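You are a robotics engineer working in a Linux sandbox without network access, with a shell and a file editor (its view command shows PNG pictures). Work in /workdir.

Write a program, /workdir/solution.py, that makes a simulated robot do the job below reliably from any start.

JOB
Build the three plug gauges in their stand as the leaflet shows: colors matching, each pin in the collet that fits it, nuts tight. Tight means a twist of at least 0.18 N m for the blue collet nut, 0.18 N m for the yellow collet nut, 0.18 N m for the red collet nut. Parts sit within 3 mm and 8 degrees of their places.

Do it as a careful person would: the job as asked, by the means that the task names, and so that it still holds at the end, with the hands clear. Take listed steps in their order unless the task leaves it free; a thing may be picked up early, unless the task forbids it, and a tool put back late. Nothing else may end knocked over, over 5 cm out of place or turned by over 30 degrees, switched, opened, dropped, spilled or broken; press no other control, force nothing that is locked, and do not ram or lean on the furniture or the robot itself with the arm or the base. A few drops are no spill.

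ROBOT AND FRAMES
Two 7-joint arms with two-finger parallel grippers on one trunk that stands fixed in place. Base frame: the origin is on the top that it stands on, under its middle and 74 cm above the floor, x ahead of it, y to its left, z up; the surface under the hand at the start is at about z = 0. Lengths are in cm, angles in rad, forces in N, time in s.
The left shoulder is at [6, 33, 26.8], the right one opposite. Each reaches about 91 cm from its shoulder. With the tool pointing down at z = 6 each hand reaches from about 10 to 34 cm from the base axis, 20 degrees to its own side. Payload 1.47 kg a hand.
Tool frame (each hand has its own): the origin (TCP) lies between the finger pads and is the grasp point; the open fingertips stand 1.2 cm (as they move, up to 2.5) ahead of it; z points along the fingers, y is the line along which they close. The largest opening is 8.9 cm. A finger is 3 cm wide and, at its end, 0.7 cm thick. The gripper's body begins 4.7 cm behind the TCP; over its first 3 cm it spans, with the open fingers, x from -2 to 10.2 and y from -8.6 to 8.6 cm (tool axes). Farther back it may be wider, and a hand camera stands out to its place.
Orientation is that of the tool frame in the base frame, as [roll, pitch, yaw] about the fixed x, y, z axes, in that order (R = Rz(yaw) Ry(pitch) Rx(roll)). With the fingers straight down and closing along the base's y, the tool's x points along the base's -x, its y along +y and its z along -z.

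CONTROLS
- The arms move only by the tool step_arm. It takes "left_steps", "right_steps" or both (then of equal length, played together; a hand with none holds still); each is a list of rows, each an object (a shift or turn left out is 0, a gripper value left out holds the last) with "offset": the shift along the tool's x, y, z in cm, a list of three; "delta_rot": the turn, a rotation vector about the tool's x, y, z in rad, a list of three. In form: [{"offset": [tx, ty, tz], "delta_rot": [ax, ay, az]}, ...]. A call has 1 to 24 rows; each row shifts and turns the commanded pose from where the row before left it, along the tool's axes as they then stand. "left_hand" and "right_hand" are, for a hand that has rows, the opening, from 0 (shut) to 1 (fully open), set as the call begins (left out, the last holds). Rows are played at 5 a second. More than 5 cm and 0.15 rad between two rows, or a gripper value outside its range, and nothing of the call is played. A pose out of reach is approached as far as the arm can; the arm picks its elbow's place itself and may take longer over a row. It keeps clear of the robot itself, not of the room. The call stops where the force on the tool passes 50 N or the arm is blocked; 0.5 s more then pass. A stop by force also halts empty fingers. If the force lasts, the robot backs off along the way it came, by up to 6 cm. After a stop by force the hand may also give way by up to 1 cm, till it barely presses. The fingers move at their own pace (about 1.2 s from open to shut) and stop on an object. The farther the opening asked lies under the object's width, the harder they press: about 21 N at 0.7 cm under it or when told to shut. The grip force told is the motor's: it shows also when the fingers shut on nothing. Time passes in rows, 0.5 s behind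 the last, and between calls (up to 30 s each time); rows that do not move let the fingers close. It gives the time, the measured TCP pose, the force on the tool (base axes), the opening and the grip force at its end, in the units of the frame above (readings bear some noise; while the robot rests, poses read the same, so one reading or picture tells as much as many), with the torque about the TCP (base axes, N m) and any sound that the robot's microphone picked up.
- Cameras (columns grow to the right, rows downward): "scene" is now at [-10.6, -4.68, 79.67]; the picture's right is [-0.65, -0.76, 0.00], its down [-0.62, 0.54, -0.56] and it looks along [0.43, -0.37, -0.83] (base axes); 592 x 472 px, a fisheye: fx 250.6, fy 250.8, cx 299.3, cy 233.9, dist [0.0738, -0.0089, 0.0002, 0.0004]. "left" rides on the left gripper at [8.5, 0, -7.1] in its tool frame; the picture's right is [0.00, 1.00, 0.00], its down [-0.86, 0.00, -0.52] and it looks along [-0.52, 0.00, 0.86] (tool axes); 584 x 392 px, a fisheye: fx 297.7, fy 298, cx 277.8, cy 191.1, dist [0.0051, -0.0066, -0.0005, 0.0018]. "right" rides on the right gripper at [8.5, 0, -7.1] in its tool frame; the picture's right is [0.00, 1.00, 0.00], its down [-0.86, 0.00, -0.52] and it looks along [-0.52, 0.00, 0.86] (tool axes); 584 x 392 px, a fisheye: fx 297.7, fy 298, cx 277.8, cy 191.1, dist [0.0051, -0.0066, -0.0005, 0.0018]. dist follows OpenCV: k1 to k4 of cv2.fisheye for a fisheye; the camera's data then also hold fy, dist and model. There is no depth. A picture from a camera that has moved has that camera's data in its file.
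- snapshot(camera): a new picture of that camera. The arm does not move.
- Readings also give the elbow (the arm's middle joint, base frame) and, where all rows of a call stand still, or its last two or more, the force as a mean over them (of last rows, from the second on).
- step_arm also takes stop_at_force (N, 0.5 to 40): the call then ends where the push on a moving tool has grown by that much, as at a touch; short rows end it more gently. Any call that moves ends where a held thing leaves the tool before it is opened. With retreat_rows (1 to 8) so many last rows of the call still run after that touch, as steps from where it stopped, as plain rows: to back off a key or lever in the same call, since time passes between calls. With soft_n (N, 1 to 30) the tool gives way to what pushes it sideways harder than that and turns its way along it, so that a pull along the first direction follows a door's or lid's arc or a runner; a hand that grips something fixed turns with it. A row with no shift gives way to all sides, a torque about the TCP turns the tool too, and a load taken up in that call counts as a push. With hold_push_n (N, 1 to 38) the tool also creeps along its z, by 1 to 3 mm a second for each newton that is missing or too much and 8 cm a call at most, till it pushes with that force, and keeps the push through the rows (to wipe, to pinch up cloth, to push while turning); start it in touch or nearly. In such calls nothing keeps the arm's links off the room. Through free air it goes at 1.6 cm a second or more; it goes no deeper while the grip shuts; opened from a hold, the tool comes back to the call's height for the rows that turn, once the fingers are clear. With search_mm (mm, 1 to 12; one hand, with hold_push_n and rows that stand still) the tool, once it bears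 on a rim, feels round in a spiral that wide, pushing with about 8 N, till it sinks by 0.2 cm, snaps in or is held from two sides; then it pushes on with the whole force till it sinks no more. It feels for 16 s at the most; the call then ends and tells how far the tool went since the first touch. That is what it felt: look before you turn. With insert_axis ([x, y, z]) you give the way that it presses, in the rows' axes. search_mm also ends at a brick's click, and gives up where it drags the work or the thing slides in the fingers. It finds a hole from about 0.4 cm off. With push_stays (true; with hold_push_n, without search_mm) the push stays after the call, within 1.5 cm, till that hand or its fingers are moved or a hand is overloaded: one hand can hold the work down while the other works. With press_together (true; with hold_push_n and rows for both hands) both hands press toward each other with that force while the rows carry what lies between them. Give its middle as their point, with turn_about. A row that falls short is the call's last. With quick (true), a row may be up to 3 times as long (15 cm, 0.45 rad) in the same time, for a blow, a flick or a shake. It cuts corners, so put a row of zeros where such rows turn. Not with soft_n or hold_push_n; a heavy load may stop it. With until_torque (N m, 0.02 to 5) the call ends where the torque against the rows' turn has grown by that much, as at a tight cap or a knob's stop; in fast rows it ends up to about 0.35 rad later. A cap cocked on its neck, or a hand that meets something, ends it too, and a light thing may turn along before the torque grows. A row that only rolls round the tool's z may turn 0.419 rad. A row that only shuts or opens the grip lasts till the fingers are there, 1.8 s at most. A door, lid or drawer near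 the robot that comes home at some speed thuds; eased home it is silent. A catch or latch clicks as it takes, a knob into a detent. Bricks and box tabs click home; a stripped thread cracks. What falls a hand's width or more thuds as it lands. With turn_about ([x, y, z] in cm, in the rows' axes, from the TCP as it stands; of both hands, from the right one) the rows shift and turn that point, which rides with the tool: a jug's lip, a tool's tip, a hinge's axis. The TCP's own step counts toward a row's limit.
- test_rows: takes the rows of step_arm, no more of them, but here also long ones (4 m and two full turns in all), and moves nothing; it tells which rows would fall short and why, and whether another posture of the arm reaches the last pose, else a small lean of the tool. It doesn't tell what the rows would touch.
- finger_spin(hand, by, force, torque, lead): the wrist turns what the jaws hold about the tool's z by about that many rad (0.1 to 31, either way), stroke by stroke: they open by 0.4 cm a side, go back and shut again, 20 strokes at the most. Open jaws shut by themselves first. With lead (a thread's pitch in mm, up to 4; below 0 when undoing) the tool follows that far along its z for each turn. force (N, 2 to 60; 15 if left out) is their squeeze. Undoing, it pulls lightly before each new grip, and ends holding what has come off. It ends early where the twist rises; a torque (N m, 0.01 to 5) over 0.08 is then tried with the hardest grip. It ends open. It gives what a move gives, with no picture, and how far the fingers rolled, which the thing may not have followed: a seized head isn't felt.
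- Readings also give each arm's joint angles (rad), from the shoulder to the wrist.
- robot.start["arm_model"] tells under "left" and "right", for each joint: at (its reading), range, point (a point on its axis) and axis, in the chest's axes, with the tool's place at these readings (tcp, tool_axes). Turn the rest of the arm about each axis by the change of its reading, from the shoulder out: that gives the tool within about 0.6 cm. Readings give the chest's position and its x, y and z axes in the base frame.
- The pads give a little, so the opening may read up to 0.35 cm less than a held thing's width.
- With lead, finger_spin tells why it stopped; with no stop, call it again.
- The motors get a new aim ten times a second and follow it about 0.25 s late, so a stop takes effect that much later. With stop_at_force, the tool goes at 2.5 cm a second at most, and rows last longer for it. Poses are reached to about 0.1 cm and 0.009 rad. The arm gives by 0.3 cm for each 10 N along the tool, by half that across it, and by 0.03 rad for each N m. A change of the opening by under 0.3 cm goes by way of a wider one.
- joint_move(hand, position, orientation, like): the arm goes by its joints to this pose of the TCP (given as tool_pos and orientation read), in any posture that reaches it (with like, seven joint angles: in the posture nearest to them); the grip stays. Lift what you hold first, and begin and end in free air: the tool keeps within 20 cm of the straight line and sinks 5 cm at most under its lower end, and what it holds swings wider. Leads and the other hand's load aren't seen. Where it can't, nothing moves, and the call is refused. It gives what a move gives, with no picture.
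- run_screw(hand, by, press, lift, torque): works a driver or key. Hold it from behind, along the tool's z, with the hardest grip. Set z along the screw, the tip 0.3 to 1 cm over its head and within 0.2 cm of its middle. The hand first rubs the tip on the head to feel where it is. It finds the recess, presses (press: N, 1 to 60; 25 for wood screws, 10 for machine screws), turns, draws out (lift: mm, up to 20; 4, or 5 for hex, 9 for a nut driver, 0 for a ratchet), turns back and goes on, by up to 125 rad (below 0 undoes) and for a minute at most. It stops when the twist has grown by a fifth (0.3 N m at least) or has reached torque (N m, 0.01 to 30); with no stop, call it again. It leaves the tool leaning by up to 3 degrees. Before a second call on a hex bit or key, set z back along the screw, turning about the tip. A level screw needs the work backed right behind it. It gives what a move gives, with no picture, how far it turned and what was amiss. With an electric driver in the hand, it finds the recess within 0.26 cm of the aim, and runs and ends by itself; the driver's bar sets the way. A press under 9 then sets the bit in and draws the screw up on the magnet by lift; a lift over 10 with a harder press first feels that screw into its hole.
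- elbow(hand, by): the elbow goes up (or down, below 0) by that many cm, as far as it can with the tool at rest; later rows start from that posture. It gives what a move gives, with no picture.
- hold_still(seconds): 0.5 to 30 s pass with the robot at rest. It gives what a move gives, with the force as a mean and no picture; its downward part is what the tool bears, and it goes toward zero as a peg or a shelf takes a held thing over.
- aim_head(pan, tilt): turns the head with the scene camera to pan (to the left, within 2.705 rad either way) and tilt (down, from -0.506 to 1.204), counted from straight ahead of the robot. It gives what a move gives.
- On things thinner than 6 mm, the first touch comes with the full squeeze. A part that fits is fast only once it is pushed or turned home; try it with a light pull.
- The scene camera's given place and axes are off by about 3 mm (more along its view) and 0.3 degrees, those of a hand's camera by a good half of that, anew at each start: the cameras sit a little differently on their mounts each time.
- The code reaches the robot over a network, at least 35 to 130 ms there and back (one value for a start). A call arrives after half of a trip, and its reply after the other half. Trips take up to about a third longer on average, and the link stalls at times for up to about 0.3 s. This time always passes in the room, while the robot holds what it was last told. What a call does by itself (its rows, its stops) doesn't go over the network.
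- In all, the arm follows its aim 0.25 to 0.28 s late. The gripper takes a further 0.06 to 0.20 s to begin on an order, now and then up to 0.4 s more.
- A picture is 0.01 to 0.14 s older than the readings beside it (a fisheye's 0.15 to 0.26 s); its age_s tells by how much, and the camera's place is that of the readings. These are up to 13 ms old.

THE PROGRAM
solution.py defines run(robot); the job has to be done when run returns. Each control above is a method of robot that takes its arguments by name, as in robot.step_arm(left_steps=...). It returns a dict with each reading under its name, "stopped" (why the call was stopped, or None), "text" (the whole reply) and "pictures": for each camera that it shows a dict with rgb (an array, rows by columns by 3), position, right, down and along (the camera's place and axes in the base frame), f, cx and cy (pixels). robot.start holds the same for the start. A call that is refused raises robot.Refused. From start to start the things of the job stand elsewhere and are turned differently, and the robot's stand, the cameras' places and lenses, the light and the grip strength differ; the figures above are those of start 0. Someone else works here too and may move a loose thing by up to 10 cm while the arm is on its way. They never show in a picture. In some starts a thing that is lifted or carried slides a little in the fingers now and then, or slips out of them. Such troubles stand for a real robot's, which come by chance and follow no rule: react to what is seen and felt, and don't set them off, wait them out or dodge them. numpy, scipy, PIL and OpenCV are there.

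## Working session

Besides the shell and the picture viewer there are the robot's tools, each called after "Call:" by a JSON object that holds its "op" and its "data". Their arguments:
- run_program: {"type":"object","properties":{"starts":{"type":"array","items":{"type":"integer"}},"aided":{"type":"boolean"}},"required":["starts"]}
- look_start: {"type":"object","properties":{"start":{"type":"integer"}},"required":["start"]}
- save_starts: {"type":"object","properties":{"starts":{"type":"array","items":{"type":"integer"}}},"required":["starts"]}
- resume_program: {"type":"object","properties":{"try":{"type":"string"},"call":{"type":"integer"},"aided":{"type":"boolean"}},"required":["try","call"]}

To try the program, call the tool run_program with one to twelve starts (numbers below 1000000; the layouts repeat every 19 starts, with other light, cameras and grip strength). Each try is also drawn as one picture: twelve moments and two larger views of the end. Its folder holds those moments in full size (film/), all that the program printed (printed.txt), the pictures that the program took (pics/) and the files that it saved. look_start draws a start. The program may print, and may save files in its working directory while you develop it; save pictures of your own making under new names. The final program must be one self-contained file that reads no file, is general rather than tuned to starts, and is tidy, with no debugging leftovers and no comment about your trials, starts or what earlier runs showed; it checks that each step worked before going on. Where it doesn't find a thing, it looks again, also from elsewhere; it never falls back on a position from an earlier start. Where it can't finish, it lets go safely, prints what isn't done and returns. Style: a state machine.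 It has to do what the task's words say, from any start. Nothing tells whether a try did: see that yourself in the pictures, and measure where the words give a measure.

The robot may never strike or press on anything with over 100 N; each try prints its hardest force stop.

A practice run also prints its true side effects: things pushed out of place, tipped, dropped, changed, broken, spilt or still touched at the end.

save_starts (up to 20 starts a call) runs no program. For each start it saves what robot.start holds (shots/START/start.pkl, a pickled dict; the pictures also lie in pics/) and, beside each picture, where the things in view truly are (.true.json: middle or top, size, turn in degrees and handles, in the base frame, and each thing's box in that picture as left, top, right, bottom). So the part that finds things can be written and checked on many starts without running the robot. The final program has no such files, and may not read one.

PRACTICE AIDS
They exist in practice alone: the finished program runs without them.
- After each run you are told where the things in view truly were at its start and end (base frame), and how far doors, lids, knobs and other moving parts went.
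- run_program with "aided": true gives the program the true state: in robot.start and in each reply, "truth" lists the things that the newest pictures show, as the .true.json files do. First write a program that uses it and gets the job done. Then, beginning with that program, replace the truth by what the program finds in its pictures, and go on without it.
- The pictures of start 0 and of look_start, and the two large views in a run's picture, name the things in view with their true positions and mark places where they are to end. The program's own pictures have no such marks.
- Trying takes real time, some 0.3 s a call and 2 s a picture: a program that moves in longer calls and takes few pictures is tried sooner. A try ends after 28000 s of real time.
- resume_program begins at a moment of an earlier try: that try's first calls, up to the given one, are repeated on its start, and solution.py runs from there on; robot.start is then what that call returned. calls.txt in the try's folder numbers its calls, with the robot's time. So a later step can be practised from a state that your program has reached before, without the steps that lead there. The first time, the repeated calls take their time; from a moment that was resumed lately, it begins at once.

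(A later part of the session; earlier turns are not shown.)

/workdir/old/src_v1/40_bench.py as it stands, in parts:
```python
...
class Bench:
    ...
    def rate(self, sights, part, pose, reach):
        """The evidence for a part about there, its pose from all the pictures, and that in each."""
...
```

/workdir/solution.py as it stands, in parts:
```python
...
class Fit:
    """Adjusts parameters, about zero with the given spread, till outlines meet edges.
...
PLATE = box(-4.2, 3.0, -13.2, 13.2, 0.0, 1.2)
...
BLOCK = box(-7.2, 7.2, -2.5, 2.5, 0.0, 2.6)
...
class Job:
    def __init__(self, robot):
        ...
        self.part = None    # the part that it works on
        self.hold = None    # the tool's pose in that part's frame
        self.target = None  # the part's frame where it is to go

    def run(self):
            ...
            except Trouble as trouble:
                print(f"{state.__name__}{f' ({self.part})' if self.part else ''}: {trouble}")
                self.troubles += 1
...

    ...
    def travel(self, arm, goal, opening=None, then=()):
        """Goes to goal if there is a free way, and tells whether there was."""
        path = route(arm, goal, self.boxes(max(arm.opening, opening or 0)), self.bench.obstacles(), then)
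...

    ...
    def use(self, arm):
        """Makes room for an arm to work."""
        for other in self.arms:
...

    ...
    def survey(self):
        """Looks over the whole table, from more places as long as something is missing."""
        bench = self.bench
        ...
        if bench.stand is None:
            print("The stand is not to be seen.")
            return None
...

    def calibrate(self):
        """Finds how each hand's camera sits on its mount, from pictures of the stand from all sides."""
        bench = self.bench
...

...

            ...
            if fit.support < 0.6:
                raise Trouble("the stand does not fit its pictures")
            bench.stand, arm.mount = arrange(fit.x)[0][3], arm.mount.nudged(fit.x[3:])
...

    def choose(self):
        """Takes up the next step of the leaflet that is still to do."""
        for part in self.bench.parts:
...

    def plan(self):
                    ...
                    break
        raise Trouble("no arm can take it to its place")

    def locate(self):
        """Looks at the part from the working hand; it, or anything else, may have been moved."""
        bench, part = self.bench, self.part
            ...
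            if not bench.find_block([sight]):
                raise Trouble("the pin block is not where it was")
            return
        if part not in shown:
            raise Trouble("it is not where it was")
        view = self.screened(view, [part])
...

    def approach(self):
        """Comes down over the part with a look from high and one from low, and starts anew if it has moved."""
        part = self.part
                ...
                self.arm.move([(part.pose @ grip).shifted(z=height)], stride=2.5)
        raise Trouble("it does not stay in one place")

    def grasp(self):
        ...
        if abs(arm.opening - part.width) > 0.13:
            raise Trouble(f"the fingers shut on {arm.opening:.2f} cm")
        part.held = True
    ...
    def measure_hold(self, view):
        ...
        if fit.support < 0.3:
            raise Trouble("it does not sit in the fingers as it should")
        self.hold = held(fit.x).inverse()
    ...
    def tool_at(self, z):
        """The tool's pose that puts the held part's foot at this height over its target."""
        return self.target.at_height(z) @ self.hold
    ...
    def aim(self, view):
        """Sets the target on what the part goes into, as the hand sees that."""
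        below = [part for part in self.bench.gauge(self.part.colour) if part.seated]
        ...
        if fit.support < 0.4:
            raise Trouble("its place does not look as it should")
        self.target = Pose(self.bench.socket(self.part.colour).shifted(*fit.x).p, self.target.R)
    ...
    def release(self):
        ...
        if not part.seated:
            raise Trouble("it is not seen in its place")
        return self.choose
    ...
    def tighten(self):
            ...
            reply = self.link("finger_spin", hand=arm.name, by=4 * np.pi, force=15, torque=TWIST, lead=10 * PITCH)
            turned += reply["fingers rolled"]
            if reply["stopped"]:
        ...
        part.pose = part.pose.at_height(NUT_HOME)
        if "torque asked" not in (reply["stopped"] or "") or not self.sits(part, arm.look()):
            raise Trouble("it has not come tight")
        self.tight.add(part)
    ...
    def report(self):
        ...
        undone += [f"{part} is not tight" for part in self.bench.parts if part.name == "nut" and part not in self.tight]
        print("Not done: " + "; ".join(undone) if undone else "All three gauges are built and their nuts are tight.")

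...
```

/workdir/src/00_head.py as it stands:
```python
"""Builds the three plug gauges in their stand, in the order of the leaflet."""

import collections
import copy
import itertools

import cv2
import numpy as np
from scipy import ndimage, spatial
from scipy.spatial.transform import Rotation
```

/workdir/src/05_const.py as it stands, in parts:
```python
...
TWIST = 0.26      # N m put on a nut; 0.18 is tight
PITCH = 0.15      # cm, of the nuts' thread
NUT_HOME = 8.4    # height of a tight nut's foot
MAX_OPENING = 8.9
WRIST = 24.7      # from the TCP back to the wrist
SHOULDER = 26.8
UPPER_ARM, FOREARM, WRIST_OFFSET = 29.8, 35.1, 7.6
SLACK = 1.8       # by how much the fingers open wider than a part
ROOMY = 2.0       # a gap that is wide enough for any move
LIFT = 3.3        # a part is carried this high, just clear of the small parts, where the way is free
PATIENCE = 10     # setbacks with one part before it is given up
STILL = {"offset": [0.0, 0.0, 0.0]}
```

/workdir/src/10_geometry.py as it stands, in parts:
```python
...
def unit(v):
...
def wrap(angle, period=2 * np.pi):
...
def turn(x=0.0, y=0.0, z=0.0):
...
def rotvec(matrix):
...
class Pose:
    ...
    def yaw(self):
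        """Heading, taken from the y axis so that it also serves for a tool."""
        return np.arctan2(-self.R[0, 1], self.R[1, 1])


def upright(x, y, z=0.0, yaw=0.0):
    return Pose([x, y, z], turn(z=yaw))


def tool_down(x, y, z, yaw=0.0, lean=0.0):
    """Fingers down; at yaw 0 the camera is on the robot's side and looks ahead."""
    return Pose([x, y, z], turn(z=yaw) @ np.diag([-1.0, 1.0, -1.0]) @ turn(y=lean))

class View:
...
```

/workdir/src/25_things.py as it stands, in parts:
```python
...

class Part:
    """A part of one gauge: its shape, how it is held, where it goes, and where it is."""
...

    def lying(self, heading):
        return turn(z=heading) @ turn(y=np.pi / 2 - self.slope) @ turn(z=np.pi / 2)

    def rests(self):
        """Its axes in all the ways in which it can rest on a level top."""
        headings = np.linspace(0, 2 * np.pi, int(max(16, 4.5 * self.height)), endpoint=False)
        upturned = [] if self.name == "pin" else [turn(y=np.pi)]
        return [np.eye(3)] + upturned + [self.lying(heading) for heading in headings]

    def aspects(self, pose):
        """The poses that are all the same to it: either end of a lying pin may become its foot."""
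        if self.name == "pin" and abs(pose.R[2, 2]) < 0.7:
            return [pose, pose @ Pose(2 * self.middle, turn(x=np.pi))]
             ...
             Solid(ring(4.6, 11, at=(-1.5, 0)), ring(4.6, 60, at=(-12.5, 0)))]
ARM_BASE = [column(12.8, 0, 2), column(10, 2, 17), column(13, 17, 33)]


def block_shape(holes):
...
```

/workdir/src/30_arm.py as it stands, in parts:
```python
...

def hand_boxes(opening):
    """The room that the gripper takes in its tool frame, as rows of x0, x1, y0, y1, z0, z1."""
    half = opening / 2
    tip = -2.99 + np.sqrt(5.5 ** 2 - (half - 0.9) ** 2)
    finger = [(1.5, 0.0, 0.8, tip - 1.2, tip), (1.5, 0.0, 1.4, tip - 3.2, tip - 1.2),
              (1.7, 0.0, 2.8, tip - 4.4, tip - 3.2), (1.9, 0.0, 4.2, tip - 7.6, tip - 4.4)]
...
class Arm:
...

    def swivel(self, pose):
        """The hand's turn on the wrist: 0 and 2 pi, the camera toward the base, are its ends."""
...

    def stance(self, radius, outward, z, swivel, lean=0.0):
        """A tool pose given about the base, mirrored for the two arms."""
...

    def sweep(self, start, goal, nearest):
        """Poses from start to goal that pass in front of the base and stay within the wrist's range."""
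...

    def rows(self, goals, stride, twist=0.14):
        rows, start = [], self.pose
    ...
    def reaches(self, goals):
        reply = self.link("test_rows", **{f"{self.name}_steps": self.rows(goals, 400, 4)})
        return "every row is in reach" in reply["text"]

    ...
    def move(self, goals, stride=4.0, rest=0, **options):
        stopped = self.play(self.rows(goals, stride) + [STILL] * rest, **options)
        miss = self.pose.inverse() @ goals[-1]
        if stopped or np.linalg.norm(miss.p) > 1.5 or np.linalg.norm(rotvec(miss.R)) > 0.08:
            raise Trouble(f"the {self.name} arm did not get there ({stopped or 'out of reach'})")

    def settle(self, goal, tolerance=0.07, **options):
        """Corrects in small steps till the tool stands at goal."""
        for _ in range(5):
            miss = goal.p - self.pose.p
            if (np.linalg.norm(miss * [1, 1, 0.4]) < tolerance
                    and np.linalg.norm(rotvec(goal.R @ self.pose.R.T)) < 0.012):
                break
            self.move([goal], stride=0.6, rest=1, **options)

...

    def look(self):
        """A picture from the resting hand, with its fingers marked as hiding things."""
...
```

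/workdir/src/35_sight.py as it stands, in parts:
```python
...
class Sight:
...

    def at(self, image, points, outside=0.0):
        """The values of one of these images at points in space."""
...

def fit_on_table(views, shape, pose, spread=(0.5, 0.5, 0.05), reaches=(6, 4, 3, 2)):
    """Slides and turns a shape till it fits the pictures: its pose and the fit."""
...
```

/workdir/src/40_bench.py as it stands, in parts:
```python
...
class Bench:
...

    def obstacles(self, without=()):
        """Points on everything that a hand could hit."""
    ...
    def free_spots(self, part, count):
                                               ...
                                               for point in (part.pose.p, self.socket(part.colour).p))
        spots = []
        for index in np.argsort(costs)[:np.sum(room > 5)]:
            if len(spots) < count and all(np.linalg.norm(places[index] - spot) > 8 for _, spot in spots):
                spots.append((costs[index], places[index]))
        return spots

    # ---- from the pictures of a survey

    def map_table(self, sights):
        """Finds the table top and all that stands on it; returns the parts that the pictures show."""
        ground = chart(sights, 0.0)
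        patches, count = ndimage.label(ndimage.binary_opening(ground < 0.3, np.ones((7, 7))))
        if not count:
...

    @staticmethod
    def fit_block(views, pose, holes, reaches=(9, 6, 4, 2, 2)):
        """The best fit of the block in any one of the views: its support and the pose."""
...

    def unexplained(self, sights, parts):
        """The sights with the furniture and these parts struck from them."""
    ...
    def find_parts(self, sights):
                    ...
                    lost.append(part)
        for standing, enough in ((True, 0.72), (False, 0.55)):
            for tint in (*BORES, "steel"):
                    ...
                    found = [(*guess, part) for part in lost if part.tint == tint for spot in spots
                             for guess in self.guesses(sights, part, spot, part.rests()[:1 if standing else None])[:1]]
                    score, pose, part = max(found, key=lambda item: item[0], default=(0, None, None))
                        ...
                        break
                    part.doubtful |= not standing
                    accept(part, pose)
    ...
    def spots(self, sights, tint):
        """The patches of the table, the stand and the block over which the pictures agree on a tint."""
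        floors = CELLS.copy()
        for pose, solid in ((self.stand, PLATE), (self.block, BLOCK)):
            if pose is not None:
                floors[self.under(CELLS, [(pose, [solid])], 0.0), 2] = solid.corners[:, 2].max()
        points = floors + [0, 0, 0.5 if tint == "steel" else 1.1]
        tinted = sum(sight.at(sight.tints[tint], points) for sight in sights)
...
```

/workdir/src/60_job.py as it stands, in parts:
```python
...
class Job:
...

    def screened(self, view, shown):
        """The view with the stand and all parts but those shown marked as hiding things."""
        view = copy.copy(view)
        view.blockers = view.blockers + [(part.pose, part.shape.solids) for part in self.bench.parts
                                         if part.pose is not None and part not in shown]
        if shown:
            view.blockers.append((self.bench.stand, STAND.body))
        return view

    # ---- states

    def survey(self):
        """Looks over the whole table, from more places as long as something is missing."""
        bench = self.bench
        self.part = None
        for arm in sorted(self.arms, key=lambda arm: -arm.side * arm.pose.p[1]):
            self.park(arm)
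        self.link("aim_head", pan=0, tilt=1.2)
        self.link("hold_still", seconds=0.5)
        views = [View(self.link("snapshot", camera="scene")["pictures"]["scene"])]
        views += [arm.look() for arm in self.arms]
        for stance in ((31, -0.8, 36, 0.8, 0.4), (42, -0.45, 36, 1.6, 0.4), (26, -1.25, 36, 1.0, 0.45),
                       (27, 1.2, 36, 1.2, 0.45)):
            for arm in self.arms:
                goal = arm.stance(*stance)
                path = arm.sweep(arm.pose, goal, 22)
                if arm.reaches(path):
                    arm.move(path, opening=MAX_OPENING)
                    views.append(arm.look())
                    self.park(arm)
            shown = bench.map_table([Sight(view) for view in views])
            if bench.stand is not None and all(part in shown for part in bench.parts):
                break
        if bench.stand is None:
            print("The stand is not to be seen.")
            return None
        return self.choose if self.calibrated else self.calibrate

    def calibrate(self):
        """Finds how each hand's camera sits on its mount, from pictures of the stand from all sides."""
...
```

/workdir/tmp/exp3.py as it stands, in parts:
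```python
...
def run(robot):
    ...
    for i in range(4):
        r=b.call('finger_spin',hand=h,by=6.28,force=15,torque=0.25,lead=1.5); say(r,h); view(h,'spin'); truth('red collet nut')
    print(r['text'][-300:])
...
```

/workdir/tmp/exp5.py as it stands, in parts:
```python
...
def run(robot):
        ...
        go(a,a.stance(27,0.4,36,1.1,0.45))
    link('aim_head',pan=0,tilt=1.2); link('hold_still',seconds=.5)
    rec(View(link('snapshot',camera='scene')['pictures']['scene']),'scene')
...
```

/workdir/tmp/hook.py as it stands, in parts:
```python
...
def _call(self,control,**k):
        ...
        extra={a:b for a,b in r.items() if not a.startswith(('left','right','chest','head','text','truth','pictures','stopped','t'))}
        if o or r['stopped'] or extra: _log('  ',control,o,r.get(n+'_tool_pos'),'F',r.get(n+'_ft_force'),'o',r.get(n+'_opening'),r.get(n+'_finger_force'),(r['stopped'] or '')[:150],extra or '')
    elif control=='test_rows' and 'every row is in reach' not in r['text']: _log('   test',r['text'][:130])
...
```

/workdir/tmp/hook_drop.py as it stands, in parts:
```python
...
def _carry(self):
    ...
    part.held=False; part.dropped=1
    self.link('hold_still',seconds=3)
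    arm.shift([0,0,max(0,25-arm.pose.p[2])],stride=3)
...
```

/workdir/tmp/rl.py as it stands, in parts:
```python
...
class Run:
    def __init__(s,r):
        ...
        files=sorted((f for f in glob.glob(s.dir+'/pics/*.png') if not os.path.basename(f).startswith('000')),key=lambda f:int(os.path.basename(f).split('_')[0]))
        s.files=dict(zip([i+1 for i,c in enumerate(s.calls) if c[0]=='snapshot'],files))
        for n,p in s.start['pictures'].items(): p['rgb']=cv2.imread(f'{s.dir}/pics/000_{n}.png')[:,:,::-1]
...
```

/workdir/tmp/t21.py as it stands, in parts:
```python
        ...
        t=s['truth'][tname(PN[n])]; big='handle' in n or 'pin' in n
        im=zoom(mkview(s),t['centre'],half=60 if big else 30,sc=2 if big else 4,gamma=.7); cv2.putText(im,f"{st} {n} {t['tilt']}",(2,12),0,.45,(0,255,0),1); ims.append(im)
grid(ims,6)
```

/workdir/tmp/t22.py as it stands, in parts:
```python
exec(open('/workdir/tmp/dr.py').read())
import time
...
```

```bash
cd /workdir && python3 - <<'E'
p='/workdir/src/40_bench.py'; s=open(p).read()
s=s.replace('''    def unexplained(self''','''    def screened(self, view, shown):
        """The view with the furniture and all parts but those shown marked as hiding things."""
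        view = copy.copy(view)
        view.blockers = view.blockers + [(part.pose, part.shape.solids) for part in self.parts
                                         if part.pose is not None and part not in shown]
        if shown:
            view.blockers += self.furniture()
        return view

    def identify(self, sights, part):
        """Settles from close pictures how a part rests about where it was seen; tells whether it is there."""
        spot = self.footing(part.pose.apply(part.middle) + around(1.5))
        sights = self.unexplained(sights, [other for other in self.parts if other is not part and other.pose is not None])
        views = [self.screened(sight.view, [part]) for sight in sights]
        poses = [pose for _, pose in self.guesses(sights, part, spot, part.rests())[:6]]
        for pose in poses[:2] if part.height > 6 else ():
            for end, tilt in ((0, -0.22), (part.height, 0.22)):
                hinge = Pose(pose.apply([0, 0, end]))
                poses.append(hinge @ Pose(R=turn(*np.cross([0, 0, tilt], pose.R[:, 2]))) @ hinge.inverse() @ pose)
        fits = [fit_in_space(views, part, pose) for pose in poses]
        rated = [(fit.support + rate(sights, part, pose, around(0.1))[0], pose) for pose, fit in fits]
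        score, pose = max(rated, key=lambda item: item[0], default=(0, None))
        if score < 1.0:
            return False
        part.pose, part.doubtful = self.levelled(part, pose), False
        return True

    def levelled(self, part, pose):
        """The exact rest that a measured pose comes close to, if there is one."""
        axis, spot = pose.R[:, 2], self.footing(pose.apply(part.middle))
        standing = [turn(z=pose.yaw), turn(z=pose.yaw) @ turn(y=np.pi)]
        for axes in standing + [part.lying(np.arctan2(axis[1], axis[0]))]:
            rest = part.resting(axes, spot)
            ends = np.array([[0, 0, 0], 2 * part.middle])
            if np.abs(rest.apply(ends) - pose.apply(ends)).max() < 0.35:
                return rest
        return pose

    def unexplained(self''')
s=s.replace('''        floors = CELLS.copy()
        for pose, solid in ((self.stand, PLATE), (self.block, BLOCK)):
            if pose is not None:
                floors[self.under(CELLS, [(pose, [solid])], 0.0), 2] = solid.corners[:, 2].max()
''','''        floors = self.footing(CELLS)
''')
s=s.replace('''    def obstacles(self''','''    def footing(self, points):
        """The points straight under these, on the table, the stand's plate or the block."""
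        points = points * [1, 1, 0]
        for pose, solid in ((self.stand, PLATE), (self.block, BLOCK)):
            if pose is not None:
                points[..., 2] += self.under(points, [(pose, [solid])], 0.0) * solid.corners[:, 2].max()
        return points

    def obstacles(self''')
open(p,'w').write(s)
E
cat > tmp/t23.py <<'E'
exec(open('/workdir/tmp/dr.py').read())
import time
ims=[]; LOG=[]
_f=fit_in_space
def fit_in_space(v,p,pose):
    r=_f(v,p,pose); LOG.append((r[1].support,r[0])); return r
rng=np.random.default_rng(0)
for st in DR:
    for n,S in closes(st).items():
        b=dbench(st); p=[q for q in b.parts if str(q)==n][0]; t=S[-1]['truth'][tname(p)]
        V=[mkview(s) for s in S]; SS=[Sight(v) for v in V]; LOG.clear()
        p.pose=Pose(np.array(t['centre'])-p.middle+rng.uniform(-.5,.5,3)); t0=time.time()
        ok=b.identify(SS,p); dt=time.time()-t0
        U=b.unexplained(SS,[])
        sc=sorted([(s+rate(U,p,q,around(.1))[0],s,q) for s,q in LOG],key=lambda a:-a[0])
        other=[a for a in sc if a[2].R[:,2]@sc[0][2].R[:,2]<.7 and not(p.name=='pin' and a[2].R[:,2]@sc[0][2].R[:,2]<-.7)]
        mv=np.linalg.norm(np.subtract(S[0]['truth'][tname(p)]['centre'],t['centre']))
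        print(st,f'{n:14}',len(V),ok,np.round(p.pose.apply(p.middle)-t['centre'],2),'tilt',t['tilt'],round(np.degrees(np.arccos(np.clip(p.pose.R[2,2],-1,1)))),'best',sc and np.round(sc[0][:2],2),'other',other and np.round(other[0][:2],2),f'moved {mv:.1f} {dt:.1f}s')
        v=V[-1]; pts=v.project(p.pose.apply(p.shape.edges(p.pose.local(v.pose.p))[0][::2]))
        im=zoom(v,t['centre'],half=55,sc=2,gamma=.8,pts=pts if ok else None); cv2.putText(im,f"{st} {n} {t['tilt']}",(2,12),0,.45,(0,255,0),1); ims.append(im)
grid(ims,8)
E
python3 tmp/t23.py
```

```text
45 blue handle    3 True [ 0.03  0.01 -0.  ] tilt 0 0 best [1.83 0.83] other [1.56 0.56] moved 0.0 1.2s
45 yellow handle  3 True [ 0.07  0.02 -2.6 ] tilt 0 180 best [1.57 0.68] other [0.97 0.39] moved 0.0 1.1s
45 red handle     3 True [-0.03 -0.   -0.01] tilt 90 90 best [1.86 0.86] other [1.45 0.47] moved 0.0 1.1s
45 blue collet    3 True [ 0.02  0.05 -0.04] tilt 83 83 best [1.96 0.96] other [1.3  0.42] moved 0.0 0.5s
45 yellow collet  3 True [-0.02  0.01 -0.04] tilt 83 83 best [1.88 0.89] other [1.33 0.48] moved 0.0 0.5s
45 red collet     3 True [-0.05  0.05 -0.06] tilt 0 0 best [1.93 0.93] other [1.31 0.31] moved 0.0 0.5s
45 blue pin       3 True [0.02 0.01 0.  ] tilt 90 90 best [1.44 0.49] other [0.73 0.34] moved 0.0 0.7s
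45 yellow pin     3 True [-0.12  0.13 -0.48] tilt 66 104 best [1.34 0.52] other [1.09 0.37] moved 0.0 0.7s
45 red pin        3 True [ 0.09 -0.15  0.  ] tilt 90 90 best [1.45 0.6 ] other [] moved 0.0 0.6s
45 blue nut       3 True [ 0.04 -0.01  0.08] tilt 90 90 best [1.87 0.87] other [1.62 0.62] moved 0.0 0.4s
47 blue handle    3 True [ 0.01  0.01 -0.  ] tilt 0 0 best [1.93 0.93] other [1.59 0.59] moved 0.0 1.0s
47 yellow handle  3 True [0.   0.01 0.  ] tilt 0 0 best [1.72 0.79] other [1.66 0.66] moved 0.0 1.2s
47 blue collet    3 True [-0.04 -0.03 -0.06] tilt 180 180 best [2. 1.] other [1.3 0.3] moved 0.0 0.5s
47 yellow collet  3 True [-0.04 -0.02  0.06] tilt 83 83 best [1.73 0.77] other [1.29 0.42] moved 0.0 0.4s
47 red collet     3 True [-0.03 -0.02 -0.04] tilt 83 83 best [1.91 0.91] other [1.35 0.48] moved 0.0 0.4s
47 blue pin       3 True [ 0.06 -0.05 -0.03] tilt 0 0 best [1.36 0.86] other [] moved 0.0 0.3s
47 yellow pin     3 True [-0.02 -0.03 -0.05] tilt 103 77 best [1.52 0.73] other [] moved 0.0 0.5s
47 red pin        3 True [ 0.08 -0.09 -0.25] tilt 90 85 best [1.39 0.53] other [] moved 0.0 0.5s
47 blue nut       3 True [-0.03 -0.02 -0.09] tilt 180 180 best [1.79 0.85] other [1.45 0.45] moved 0.0 0.4s
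47 yellow nut     3 True [-0.32  0.49 -7.69] tilt 0 180 best [1.57 0.93] other [1.   0.43] moved 0.0 0.4s
47 red nut        3 True [-0.01 -0.01 -0.09] tilt 0 0 best [1.95 0.95] other [1.74 0.74] moved 0.0 0.6s
48 blue handle    3 True [-0.03 -0.02 -0.01] tilt 90 90 best [1.78 0.78] other [1.46 0.5 ] moved 0.0 1.3s
48 yellow handle  3 True [-0.04 -0.02 -0.03] tilt 102 102 best [1.82 0.82] other [1.49 0.52] moved 0.0 1.3s
48 red handle     3 True [ 0.81  0.58 -2.61] tilt 91 90 best [1.04 0.46] other [0.92 0.23] moved 0.0 1.3s
48 blue collet    3 True [ 0.01 -0.   -0.04] tilt 83 83 best [1.83 0.83] other [1.34 0.42] moved 0.0 0.6s
48 yellow collet  3 True [-0.02 -0.01 -0.04] tilt 83 83 best [1.81 0.81] other [1.21 0.42] moved 0.0 0.5s
48 red collet     3 True [ 0.   -0.01 -0.06] tilt 0 0 best [1.93 0.93] other [1.34 0.35] moved 0.0 0.5s
48 blue pin       3 False [-0.    0.03  0.29] tilt 90 0 best [] other [] moved 0.0 0.2s
48 yellow pin     3 True [-0.08 -0.11  0.  ] tilt 90 90 best [1.55 0.57] other [] moved 0.0 0.5s
48 red pin        3 True [ 0.19 -0.04  0.  ] tilt 90 90 best [1.6  0.64] other [] moved 0.0 0.7s
48 blue nut       3 True [-0.05 -0.05 -0.09] tilt 0 0 best [1.76 0.76] other [1.66 0.66] moved 0.0 0.7s
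48 yellow nut     3 True [-0.07 -0.03 -0.02] tilt 90 90 best [1.89 0.89] other [1.53 0.53] moved 0.0 0.4s
48 red nut        3 True [-0.05  0.01 -0.09] tilt 0 0 best [1.89 0.89] other [1.72 0.72] moved 0.0 0.5s
50 blue handle    3 True [-0.01  0.04 -0.01] tilt 90 90 best [1.77 0.77] other [1.45 0.48] moved 0.0 1.0s
50 yellow handle  3 True [ 0.03 -0.03  0.  ] tilt 0 0 best [1.88 0.88] other [1.53 0.56] moved 0.0 1.0s
50 red handle     3 True [-0.01 -0.03 -0.01] tilt 90 90 best [1.75 0.75] other [1.49 0.5 ] moved 0.0 1.0s
50 blue collet    3 True [-0.02 -0.07 -0.04] tilt 83 83 best [1.92 0.92] other [1.32 0.43] moved 0.0 0.5s
50 yellow collet  3 True [ 0.04  0.04 -0.04] tilt 83 83 best [1.82 0.83] other [1.34 0.42] moved 0.0 0.6s
50 yellow pin     3 True [ 0.01  0.12 -0.21] tilt 90 93 best [1.36 0.45] other [0.74 0.24] moved 0.0 0.7s
50 red pin        3 True [0.12 0.11 0.  ] tilt 90 90 best [1.14 0.39] other [0.64 0.24] moved 0.0 0.5s
50 blue nut       3 True [-0.08  0.02 -0.02] tilt 90 90 best [1.83 0.83] other [1.61 0.61] moved 0.0 0.4s
```

View /workdir/tmp/a.png

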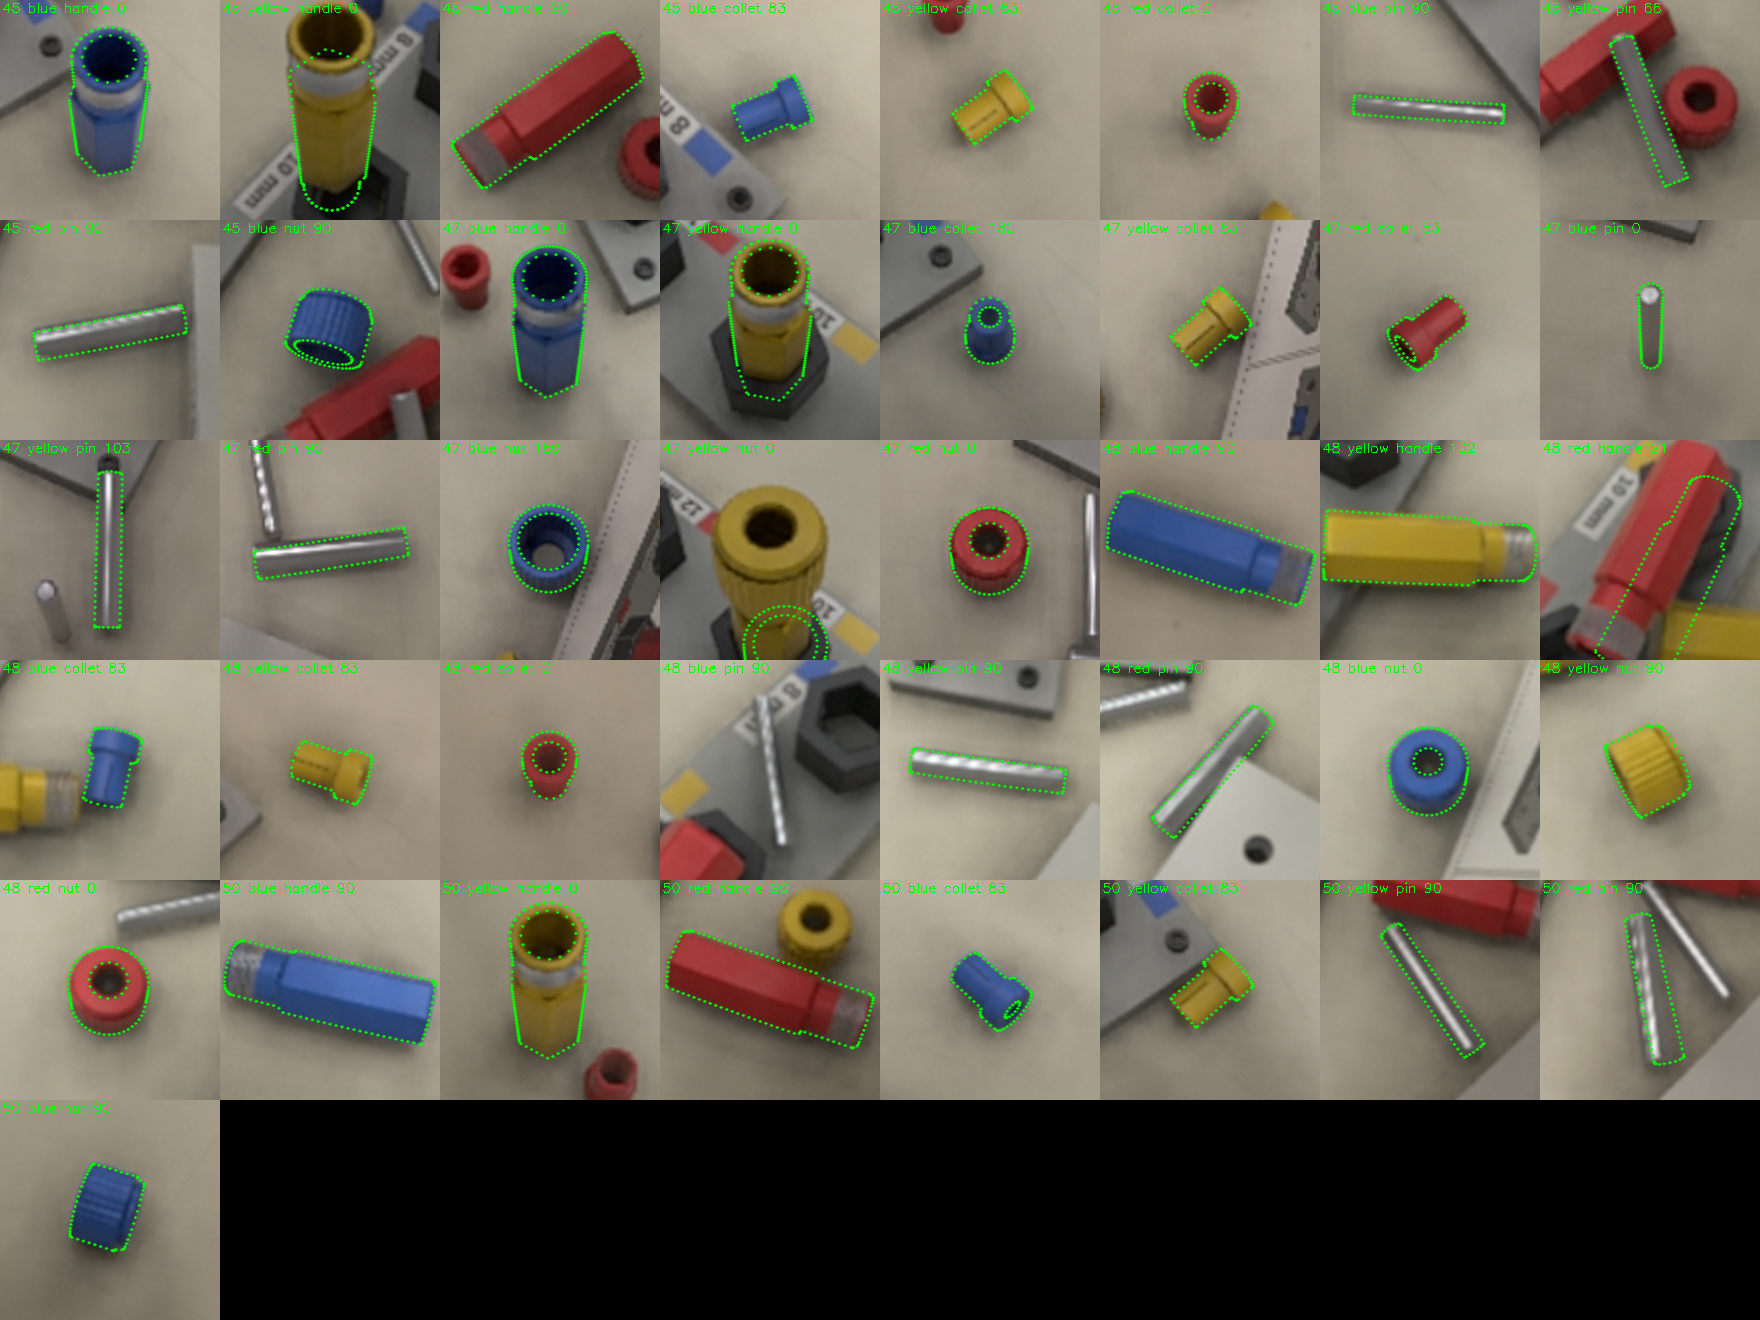

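```bash
cd /workdir && cat > tmp/t24.py <<'E'
exec(open('/workdir/tmp/dr.py').read())
def mk(s,mode):
    v=copy.copy(s.view); L=v.rgb.mean(2)
    sm=cv2.GaussianBlur(v.rgb,(0,0),.7)+8; lv=np.log(sm); ch=(lv[...,2]-lv[...,1])-(lv[...,0]-lv[...,1])/2
    if mode==1: v.rgb=np.dstack([ndimage.grey_opening(L,7)*1.7])
    if mode==2: v.rgb=np.dstack([ndimage.grey_opening(L,7),40*s.strange])
    if mode==3: v.rgb=np.dstack([ndimage.grey_opening(L,7),300*ch])
    if mode==4: v.rgb=np.dstack([400*ch,0*ch])
    if mode==5: v.rgb=ndimage.grey_opening(v.rgb,(5,5,1))
    if mode==6: v.rgb=ndimage.grey_opening(v.rgb,(9,9,1))
    if mode==1: v.rgb=np.dstack([v.rgb,0*L])
    v.rgb=v.rgb.astype(np.float32); return v
R={}
for st in DR:
    for n,S in closes(st).items():
        if 'pin' not in n: continue
        b=dbench(st); p=[q for q in b.parts if str(q)==n][0]; t=S[-1]['truth'][tname(p)]
        if t['tilt']!=90 or t['centre'][2]>1: continue
        V=[mkview(s) for s in S]; SS=[Sight(v) for v in V]; U=b.unexplained(SS,[])
        g=b.guesses(U,p,b.footing(np.array(t['centre'])+around(1.5)),p.rests())
        out=[]
        for mode in range(7):
            W=[b.screened(mk(s,mode),[p]) for s in SS]
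            pose,fit=max((fit_in_space(W,p,q) for _,q in g[:4]),key=lambda a:a[1].support)
            e=pose.apply(p.middle)-t['centre']; R.setdefault(mode,[]).append([np.hypot(*e[:2]),abs(e[2]),abs(pose.R[2,2])*57,fit.support])
        print(st,n,np.round(g[0][1].apply(p.middle)-t['centre'],2),round(g[0][0],2))
for m in R: print(m,np.round(np.mean(R[m],0),2),np.round(np.max(R[m],0),2),np.round(np.min(R[m],0)[-1],2))
E
python3 tmp/t24.py
```

```text
45 blue pin [0. 0. 0.] 0.94
45 red pin [0.12 0.   0.  ] 0.84
47 red pin [ 0.   -0.12  0.  ] 0.8
48 yellow pin [-0.12  0.    0.  ] 0.93
48 red pin [0. 0. 0.] 0.89
50 yellow pin [0.12 0.   0.  ] 0.91
50 red pin [0.12 0.   0.  ] 0.78
0 [0.16 0.14 1.74 0.55] [0.21 0.27 5.26 0.74] 0.39
1 [0.06 0.05 0.57 0.68] [0.1  0.16 2.7  0.85] 0.54
2 [0.05 0.04 0.24 0.78] [0.08 0.09 0.55 0.94] 0.71
3 [0.06 0.03 0.25 0.8 ] [0.11 0.07 0.87 0.87] 0.66
4 [0.07 0.06 0.45 0.75] [0.12 0.12 1.08 0.84] 0.52
5 [0.08 0.11 0.53 0.66] [0.14 0.4  1.98 0.86] 0.54
6 [0.06 0.03 0.24 0.71] [0.1  0.05 0.51 0.85] 0.56
```

```bash
cd /workdir && python3 - <<'E'
p='/workdir/src/35_sight.py'; s=open(p).read()
s=s.replace('''    def at(self, image''','''    def view_of(self, part):
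        """The picture in which a loose part's outline is best found: for steel, one without highlights."""
        view = copy.copy(self.view)
        if part.tint == "steel":
            view.rgb = np.dstack([ndimage.grey_opening(view.rgb.mean(axis=2), 7), 40 * self.strange]).astype(np.float32)
        return view

    def at(self, image''')
i=s.index('def fit_on_table')
s=s[:i]+'''def fit_on_table(views, shape, pose, reaches=(6, 4, 3, 2)):
    """Slides and turns a shape till it fits the pictures: its pose and the fit."""
    def moved(x):
        return pose.nudged([x[0], x[1], 0, 0, 0, x[2]])

    fit = Fit(lambda x: [(view, view.pose, shape, moved(x)) for view in views], [0.5, 0.5, 0.05], reaches)
    return moved(fit.x), fit


def fit_part(views, part, pose, freedom, reach=5):
    """Shifts and turns a part about its middle, in the ways that are free, till it fits: its pose and the support."""
    def moved(x):
        return (pose @ Pose(part.middle)).nudged(x * freedom) @ Pose(-part.middle)

    fit = Fit(lambda x: [(view, view.pose, part.shape, moved(x)) for view in views],
              [0.3, 0.3, 0.1, 0.03, 0.03, 0.15], (reach, min(reach, 4), 3, 2, 2))
    return moved(fit.x), fit.support
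'''
open(p,'w').write(s)

p='/workdir/src/40_bench.py'; s=open(p).read()
a=s.index('    def footing('); b=s.index('    def obstacles(')
s=s[:a]+'''    def footing(self, points, perched=False):
        """The points straight under these: on the table, the block, the stand's plate or, if perched, its sockets."""
        points = points * [1, 1, 0]
        for pose, solid, z in ((self.stand, PLATE, LEVELS[3 if perched else 1]), (self.block, BLOCK, LEVELS[2])):
            if pose is not None:
                points[..., 2] += z * self.under(points, [(pose, [solid])], 0.0)
        return points

'''+s[b:]
a=s.index('    def identify('); b=s.index('    def unexplained(')
s=s[:a]+'''    def in_gauge(self, part, views):
        """The height of a part's foot if the pictures show it standing in or on its gauge, else None."""
        seat, views = self.socket(part.colour, part.seat), [self.screened(view, [part]) for view in views]
        fit = best_fit(lambda x: [(view, view.pose, part.shape, seat.shifted(*x)) for view in views], [0.05, 0.05, 2.0],
                       [[0, 0, z] for z in np.arange(0, part.mouth - part.seat + 0.3, 0.4)], (3, 2, 2))
        return part.seat + fit.x[2] if fit.support > 0.6 and np.abs(fit.x[:2]).max() < 0.3 else None

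    def refine(self, sight, part):
        """Sets a part's place on its level from the outline in one picture; returns the fit's support."""
        view = self.screened(sight.view_of(part), [part])
        turning = bool(part.sides) or not standing(part.pose)
        yaws = (0.0, -0.35, 0.35) if part.sides and standing(part.pose) else (0.0,)
        fits = [fit_part([view], part, part.pose @ upright(0, 0, 0, yaw), [1, 1, 0, 0, 0, turning], reach)
                for yaw in yaws for reach in (2, 5)]
        part.pose, support = max(fits, key=lambda fit: fit[1])
        return support

    def identify(self, sights, part):
        """Settles from close pictures how a part rests about where it was seen; tells whether it is there."""
        places = part.pose.apply(part.middle) + around(1.5)
        spot = np.unique(np.vstack([self.footing(places), self.footing(places, True)]), axis=0)
        sights = self.unexplained(sights, [other for other in self.parts if other is not part and other.pose])
        views = [self.screened(sight.view_of(part), [part]) for sight in sights]
        poses = [pose for _, pose in self.guesses(sights, part, spot, part.rests())[:6]]
        for pose, end, tilt in itertools.product(poses[:2], (0, part.height), (0.2, 0.4)):
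            hinge, axis = Pose(pose.apply([0, 0, end])), np.cross([0, 0, 1 if end else -1], pose.R[:, 2])
            poses.append(hinge @ Pose(R=turn(*axis * tilt)) @ hinge.inverse() @ pose)
        fits = [fit_part(views, part, pose, 1) for pose in poses]
        rated = [(support + rate(sights, part, pose, around(0.1))[0], pose) for pose, support in fits]
        score, pose = max(rated, key=lambda item: item[0], default=(0, None))
        if score > 1.15:
            part.pose, part.doubtful = part.levelled(pose), False
        return score > 1.15

'''+s[b:]
a=s.index('        floors = self.footing(CELLS)'); b=s.index('    @staticmethod\n    def guesses')
s=s[:a]+'''        spots = []
        for perched in (False, True):
            floors = self.footing(CELLS, perched)
            points = floors + [0, 0, 0.5 if tint == "steel" else 1.1]
            tinted = sum(sight.at(sight.tints[tint], points) for sight in sights)
            bare = sum(1 - sight.at(sight.strange, points, 1.0) for sight in sights)
            within = floors[..., 2] == LEVELS[3] if perched else self.top
            patches, count = ndimage.label(ndimage.binary_dilation((tinted > bare + 0.5) & within))
            spots += [floors[patches == k] for k in range(1, count + 1) if 14 <= np.sum(patches == k) <= 500]
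        return spots

'''+s[b:]
s=s.replace('''        for standing, enough in ((True, 0.72), (False, 0.55)):''','''        for rests, enough in ((1, 0.72), (None, 0.55)):''').replace("part.rests()[:1 if standing else None]","part.rests()[:rests]").replace("part.doubtful |= not standing","part.doubtful |= rests is None")
open(p,'w').write(s)

p='/workdir/src/25_things.py'; s=open(p).read()
s=s.replace('''class Part:''','''def standing(pose):
    return abs(pose.R[2, 2]) > 0.7


class Part:''')
s=s.replace('''and abs(pose.R[2, 2]) < 0.7:''','''and not standing(pose):''')
s=s.replace('''    def aspects(''','''    def levelled(self, pose):
        """The exact rest that a measured pose comes close to, if there is one."""
        spot = np.r_[pose.apply(self.middle)[:2], min(LEVELS, key=lambda z: abs(z - self.floor(pose)))]
        for axes in (turn(z=pose.yaw), turn(z=pose.yaw) @ turn(y=np.pi), self.lying(heading(pose))):
            if self.apart(self.resting(axes, spot), pose) < 0.3:
                return self.resting(axes, spot)
        return pose

    def apart(self, pose, other):
        """How far its ends move from one pose to the other."""
        ends = np.array([[0, 0, 0], 2 * self.middle])
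        return np.linalg.norm(pose.apply(ends) - other.apply(ends), axis=1).max()

    def aspects(''')
s=s.replace('''def standing(pose):
    return abs(pose.R[2, 2]) > 0.7
''','''def standing(pose):
    return abs(pose.R[2, 2]) > 0.7


def heading(pose):
    """Which way the axis of a lying part points."""
    return np.arctan2(pose.R[1, 2], pose.R[0, 2])
''')
s=s.replace('''    def lying(self, heading):
        return turn(z=heading)''','''    def lying(self, yaw):
        return turn(z=yaw)''').replace('''        headings = np.linspace''','''        yaws = np.linspace''').replace("[self.lying(heading) for heading in headings]","[self.lying(yaw) for yaw in yaws]")
s=s.replace('''ARM_BASE = [column(12.8, 0, 2), column(10, 2, 17), column(13, 17, 33)]
''','''ARM_BASE = [column(12.8, 0, 2), column(10, 2, 17), column(13, 17, 33)]
LEVELS = (0.0, 1.2, 2.6, 3.8)  # of the table, the stand's plate, the block and the sockets
''')
open(p,'w').write(s)

p='/workdir/src/10_geometry.py'; s=open(p).read()
s=s.replace('''        return np.arctan2(-self.R[0, 1], self.R[1, 1])
''','''        return np.arctan2(-self.R[0, 1], self.R[1, 1])

    @property
    def lean(self):
        """Of a tool from straight down, positive with the camera on the upper side."""
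        return np.arctan2(self.R[2, 0], -self.R[2, 2])

    def angle_to(self, other):
        return np.linalg.norm(rotvec(self.R.T @ other.R))
''')
open(p,'w').write(s)

p='/workdir/src/30_arm.py'; s=open(p).read()
s=s.replace('''def hand_boxes(opening):''','''def fingertips(opening):
    """How far the fingertips stand ahead of the TCP."""
    return np.sqrt(5.5 ** 2 - (opening / 2 - 0.9) ** 2) - 2.99


def hand_boxes(opening):''')
s=s.replace('''    half = opening / 2
    tip = -2.99 + np.sqrt(5.5 ** 2 - (half - 0.9) ** 2)
''','''    half, tip = opening / 2, fingertips(opening)
''')
a=s.index('    def swivel('); b=s.index('    def stance(')
s=s[:a]+'''    def limbs(self, pose):
        """The arm at a tool pose with its elbow up: the elbow, the wrist, the forearm's roll, the hand's twist."""
        shoulder, axis = np.r_[self.base, SHOULDER], pose.R[:, 2]
        flange = pose.apply([0, 0, -WRIST])
        offset = unit((flange - shoulder) * [1, 1, 0])
        for _ in range(3):
            wrist = flange - WRIST_OFFSET * offset
            reach, line = np.linalg.norm(wrist - shoulder), unit(wrist - shoulder)
            along, hinge = (UPPER_ARM ** 2 - FOREARM ** 2 + reach ** 2) / (2 * reach), unit([line[1], -line[0], 0])
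            elbow = shoulder + along * line + np.sqrt(max(UPPER_ARM ** 2 - along ** 2, 0)) * np.cross(hinge, line)
            forearm = unit(wrist - elbow - 0.22 * np.cross(hinge, wrist - elbow))
            offset = unit(forearm - axis * (forearm @ axis))
        roll = np.arccos(np.clip(np.cross(axis, offset) @ hinge, -1, 1))
        return elbow, wrist, roll, np.arctan2(offset @ pose.R[:, 1], offset @ pose.R[:, 0])

    def strain(self, pose):
        """How awkward a pose is for the arm: 0 is easy, inf out of the question."""
        reach = np.linalg.norm(pose.apply([0, 0, -WRIST]) - [*self.base, SHOULDER])
        if not 16 < reach < 73:
            return np.inf
        roll, twist = np.abs(self.limbs(pose)[2:])
        if roll > 1.9 or twist > 2.7:
            return np.inf
        return max(25 - reach, 0) / 3 + max(reach - 58, 0) / 5 + 3 * max(twist - 2.2, 0) + 3 * max(roll - 1.2, 0)

    def forearm_gap(self, pose, points):
        """How far the forearm stays from these points, its own base aside."""
        elbow, wrist = self.limbs(pose)[:2]
        points = points[(points[:, 2] > wrist[2] - 8) & (np.linalg.norm(points[:, :2] - self.base, axis=1) > 8)]
        along = np.clip((points - wrist) @ (elbow - wrist) / FOREARM ** 2, 0, 1)
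        return np.linalg.norm(points - wrist - np.outer(along, elbow - wrist), axis=1).min(initial=np.inf) - 5.0

'''+s[b:]
a=s.index('    def sweep('); b=s.index('    def rows(')
s=s[:a]+'''    def sweep(self, start, goal, nearest=22, step=8.0):
        """Poses from start to goal that pass in front of the base and stay within the wrist's range."""
        (r0, a0), (r1, a1) = self.polar(start.p), self.polar(goal.p)
        twist = self.limbs(start)[3]
        if np.allclose(start.p[:2], self.pose.p[:2]) and start.angle_to(self.pose) < 0.01:
            joint = self.wrist_sense * self.reading("joint angles")[6]
            twist = joint + wrap(twist - joint)
        spin = a1 - a0 + self.limbs(goal)[3] - twist
        spin += wrap(goal.yaw - start.yaw - spin)
        lean0, lean1 = turn(z=-start.yaw) @ start.R, turn(z=-goal.yaw) @ goal.R
        span = np.clip(abs(a1 - a0), 1e-3, 3.0)
        count = int(np.clip(max(span / 0.25, abs(spin) / 0.8, np.linalg.norm(goal.p - start.p) / step), 1, 12))
        poses = []
        for share in np.arange(1, count) / count:
            radius = np.sin(span) / (np.sin(span * (1 - share)) / r0 + np.sin(span * share) / r1)
            radius, bearing = max(radius, nearest), a0 + (a1 - a0) * share
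            x, y = self.base + radius * np.array([np.cos(bearing), np.sin(bearing)])
            lean = lean0 @ turn(*rotvec(lean0.T @ lean1) * share)
            poses.append(Pose([x, y, start.p[2] + (goal.p[2] - start.p[2]) * share],
                              turn(z=start.yaw + spin * share) @ lean))
        return poses + [goal]

'''+s[b:]
s=s.replace('''        reply = self.link("test_rows", **{f"{self.name}_steps": self.rows(goals, 400, 4)})
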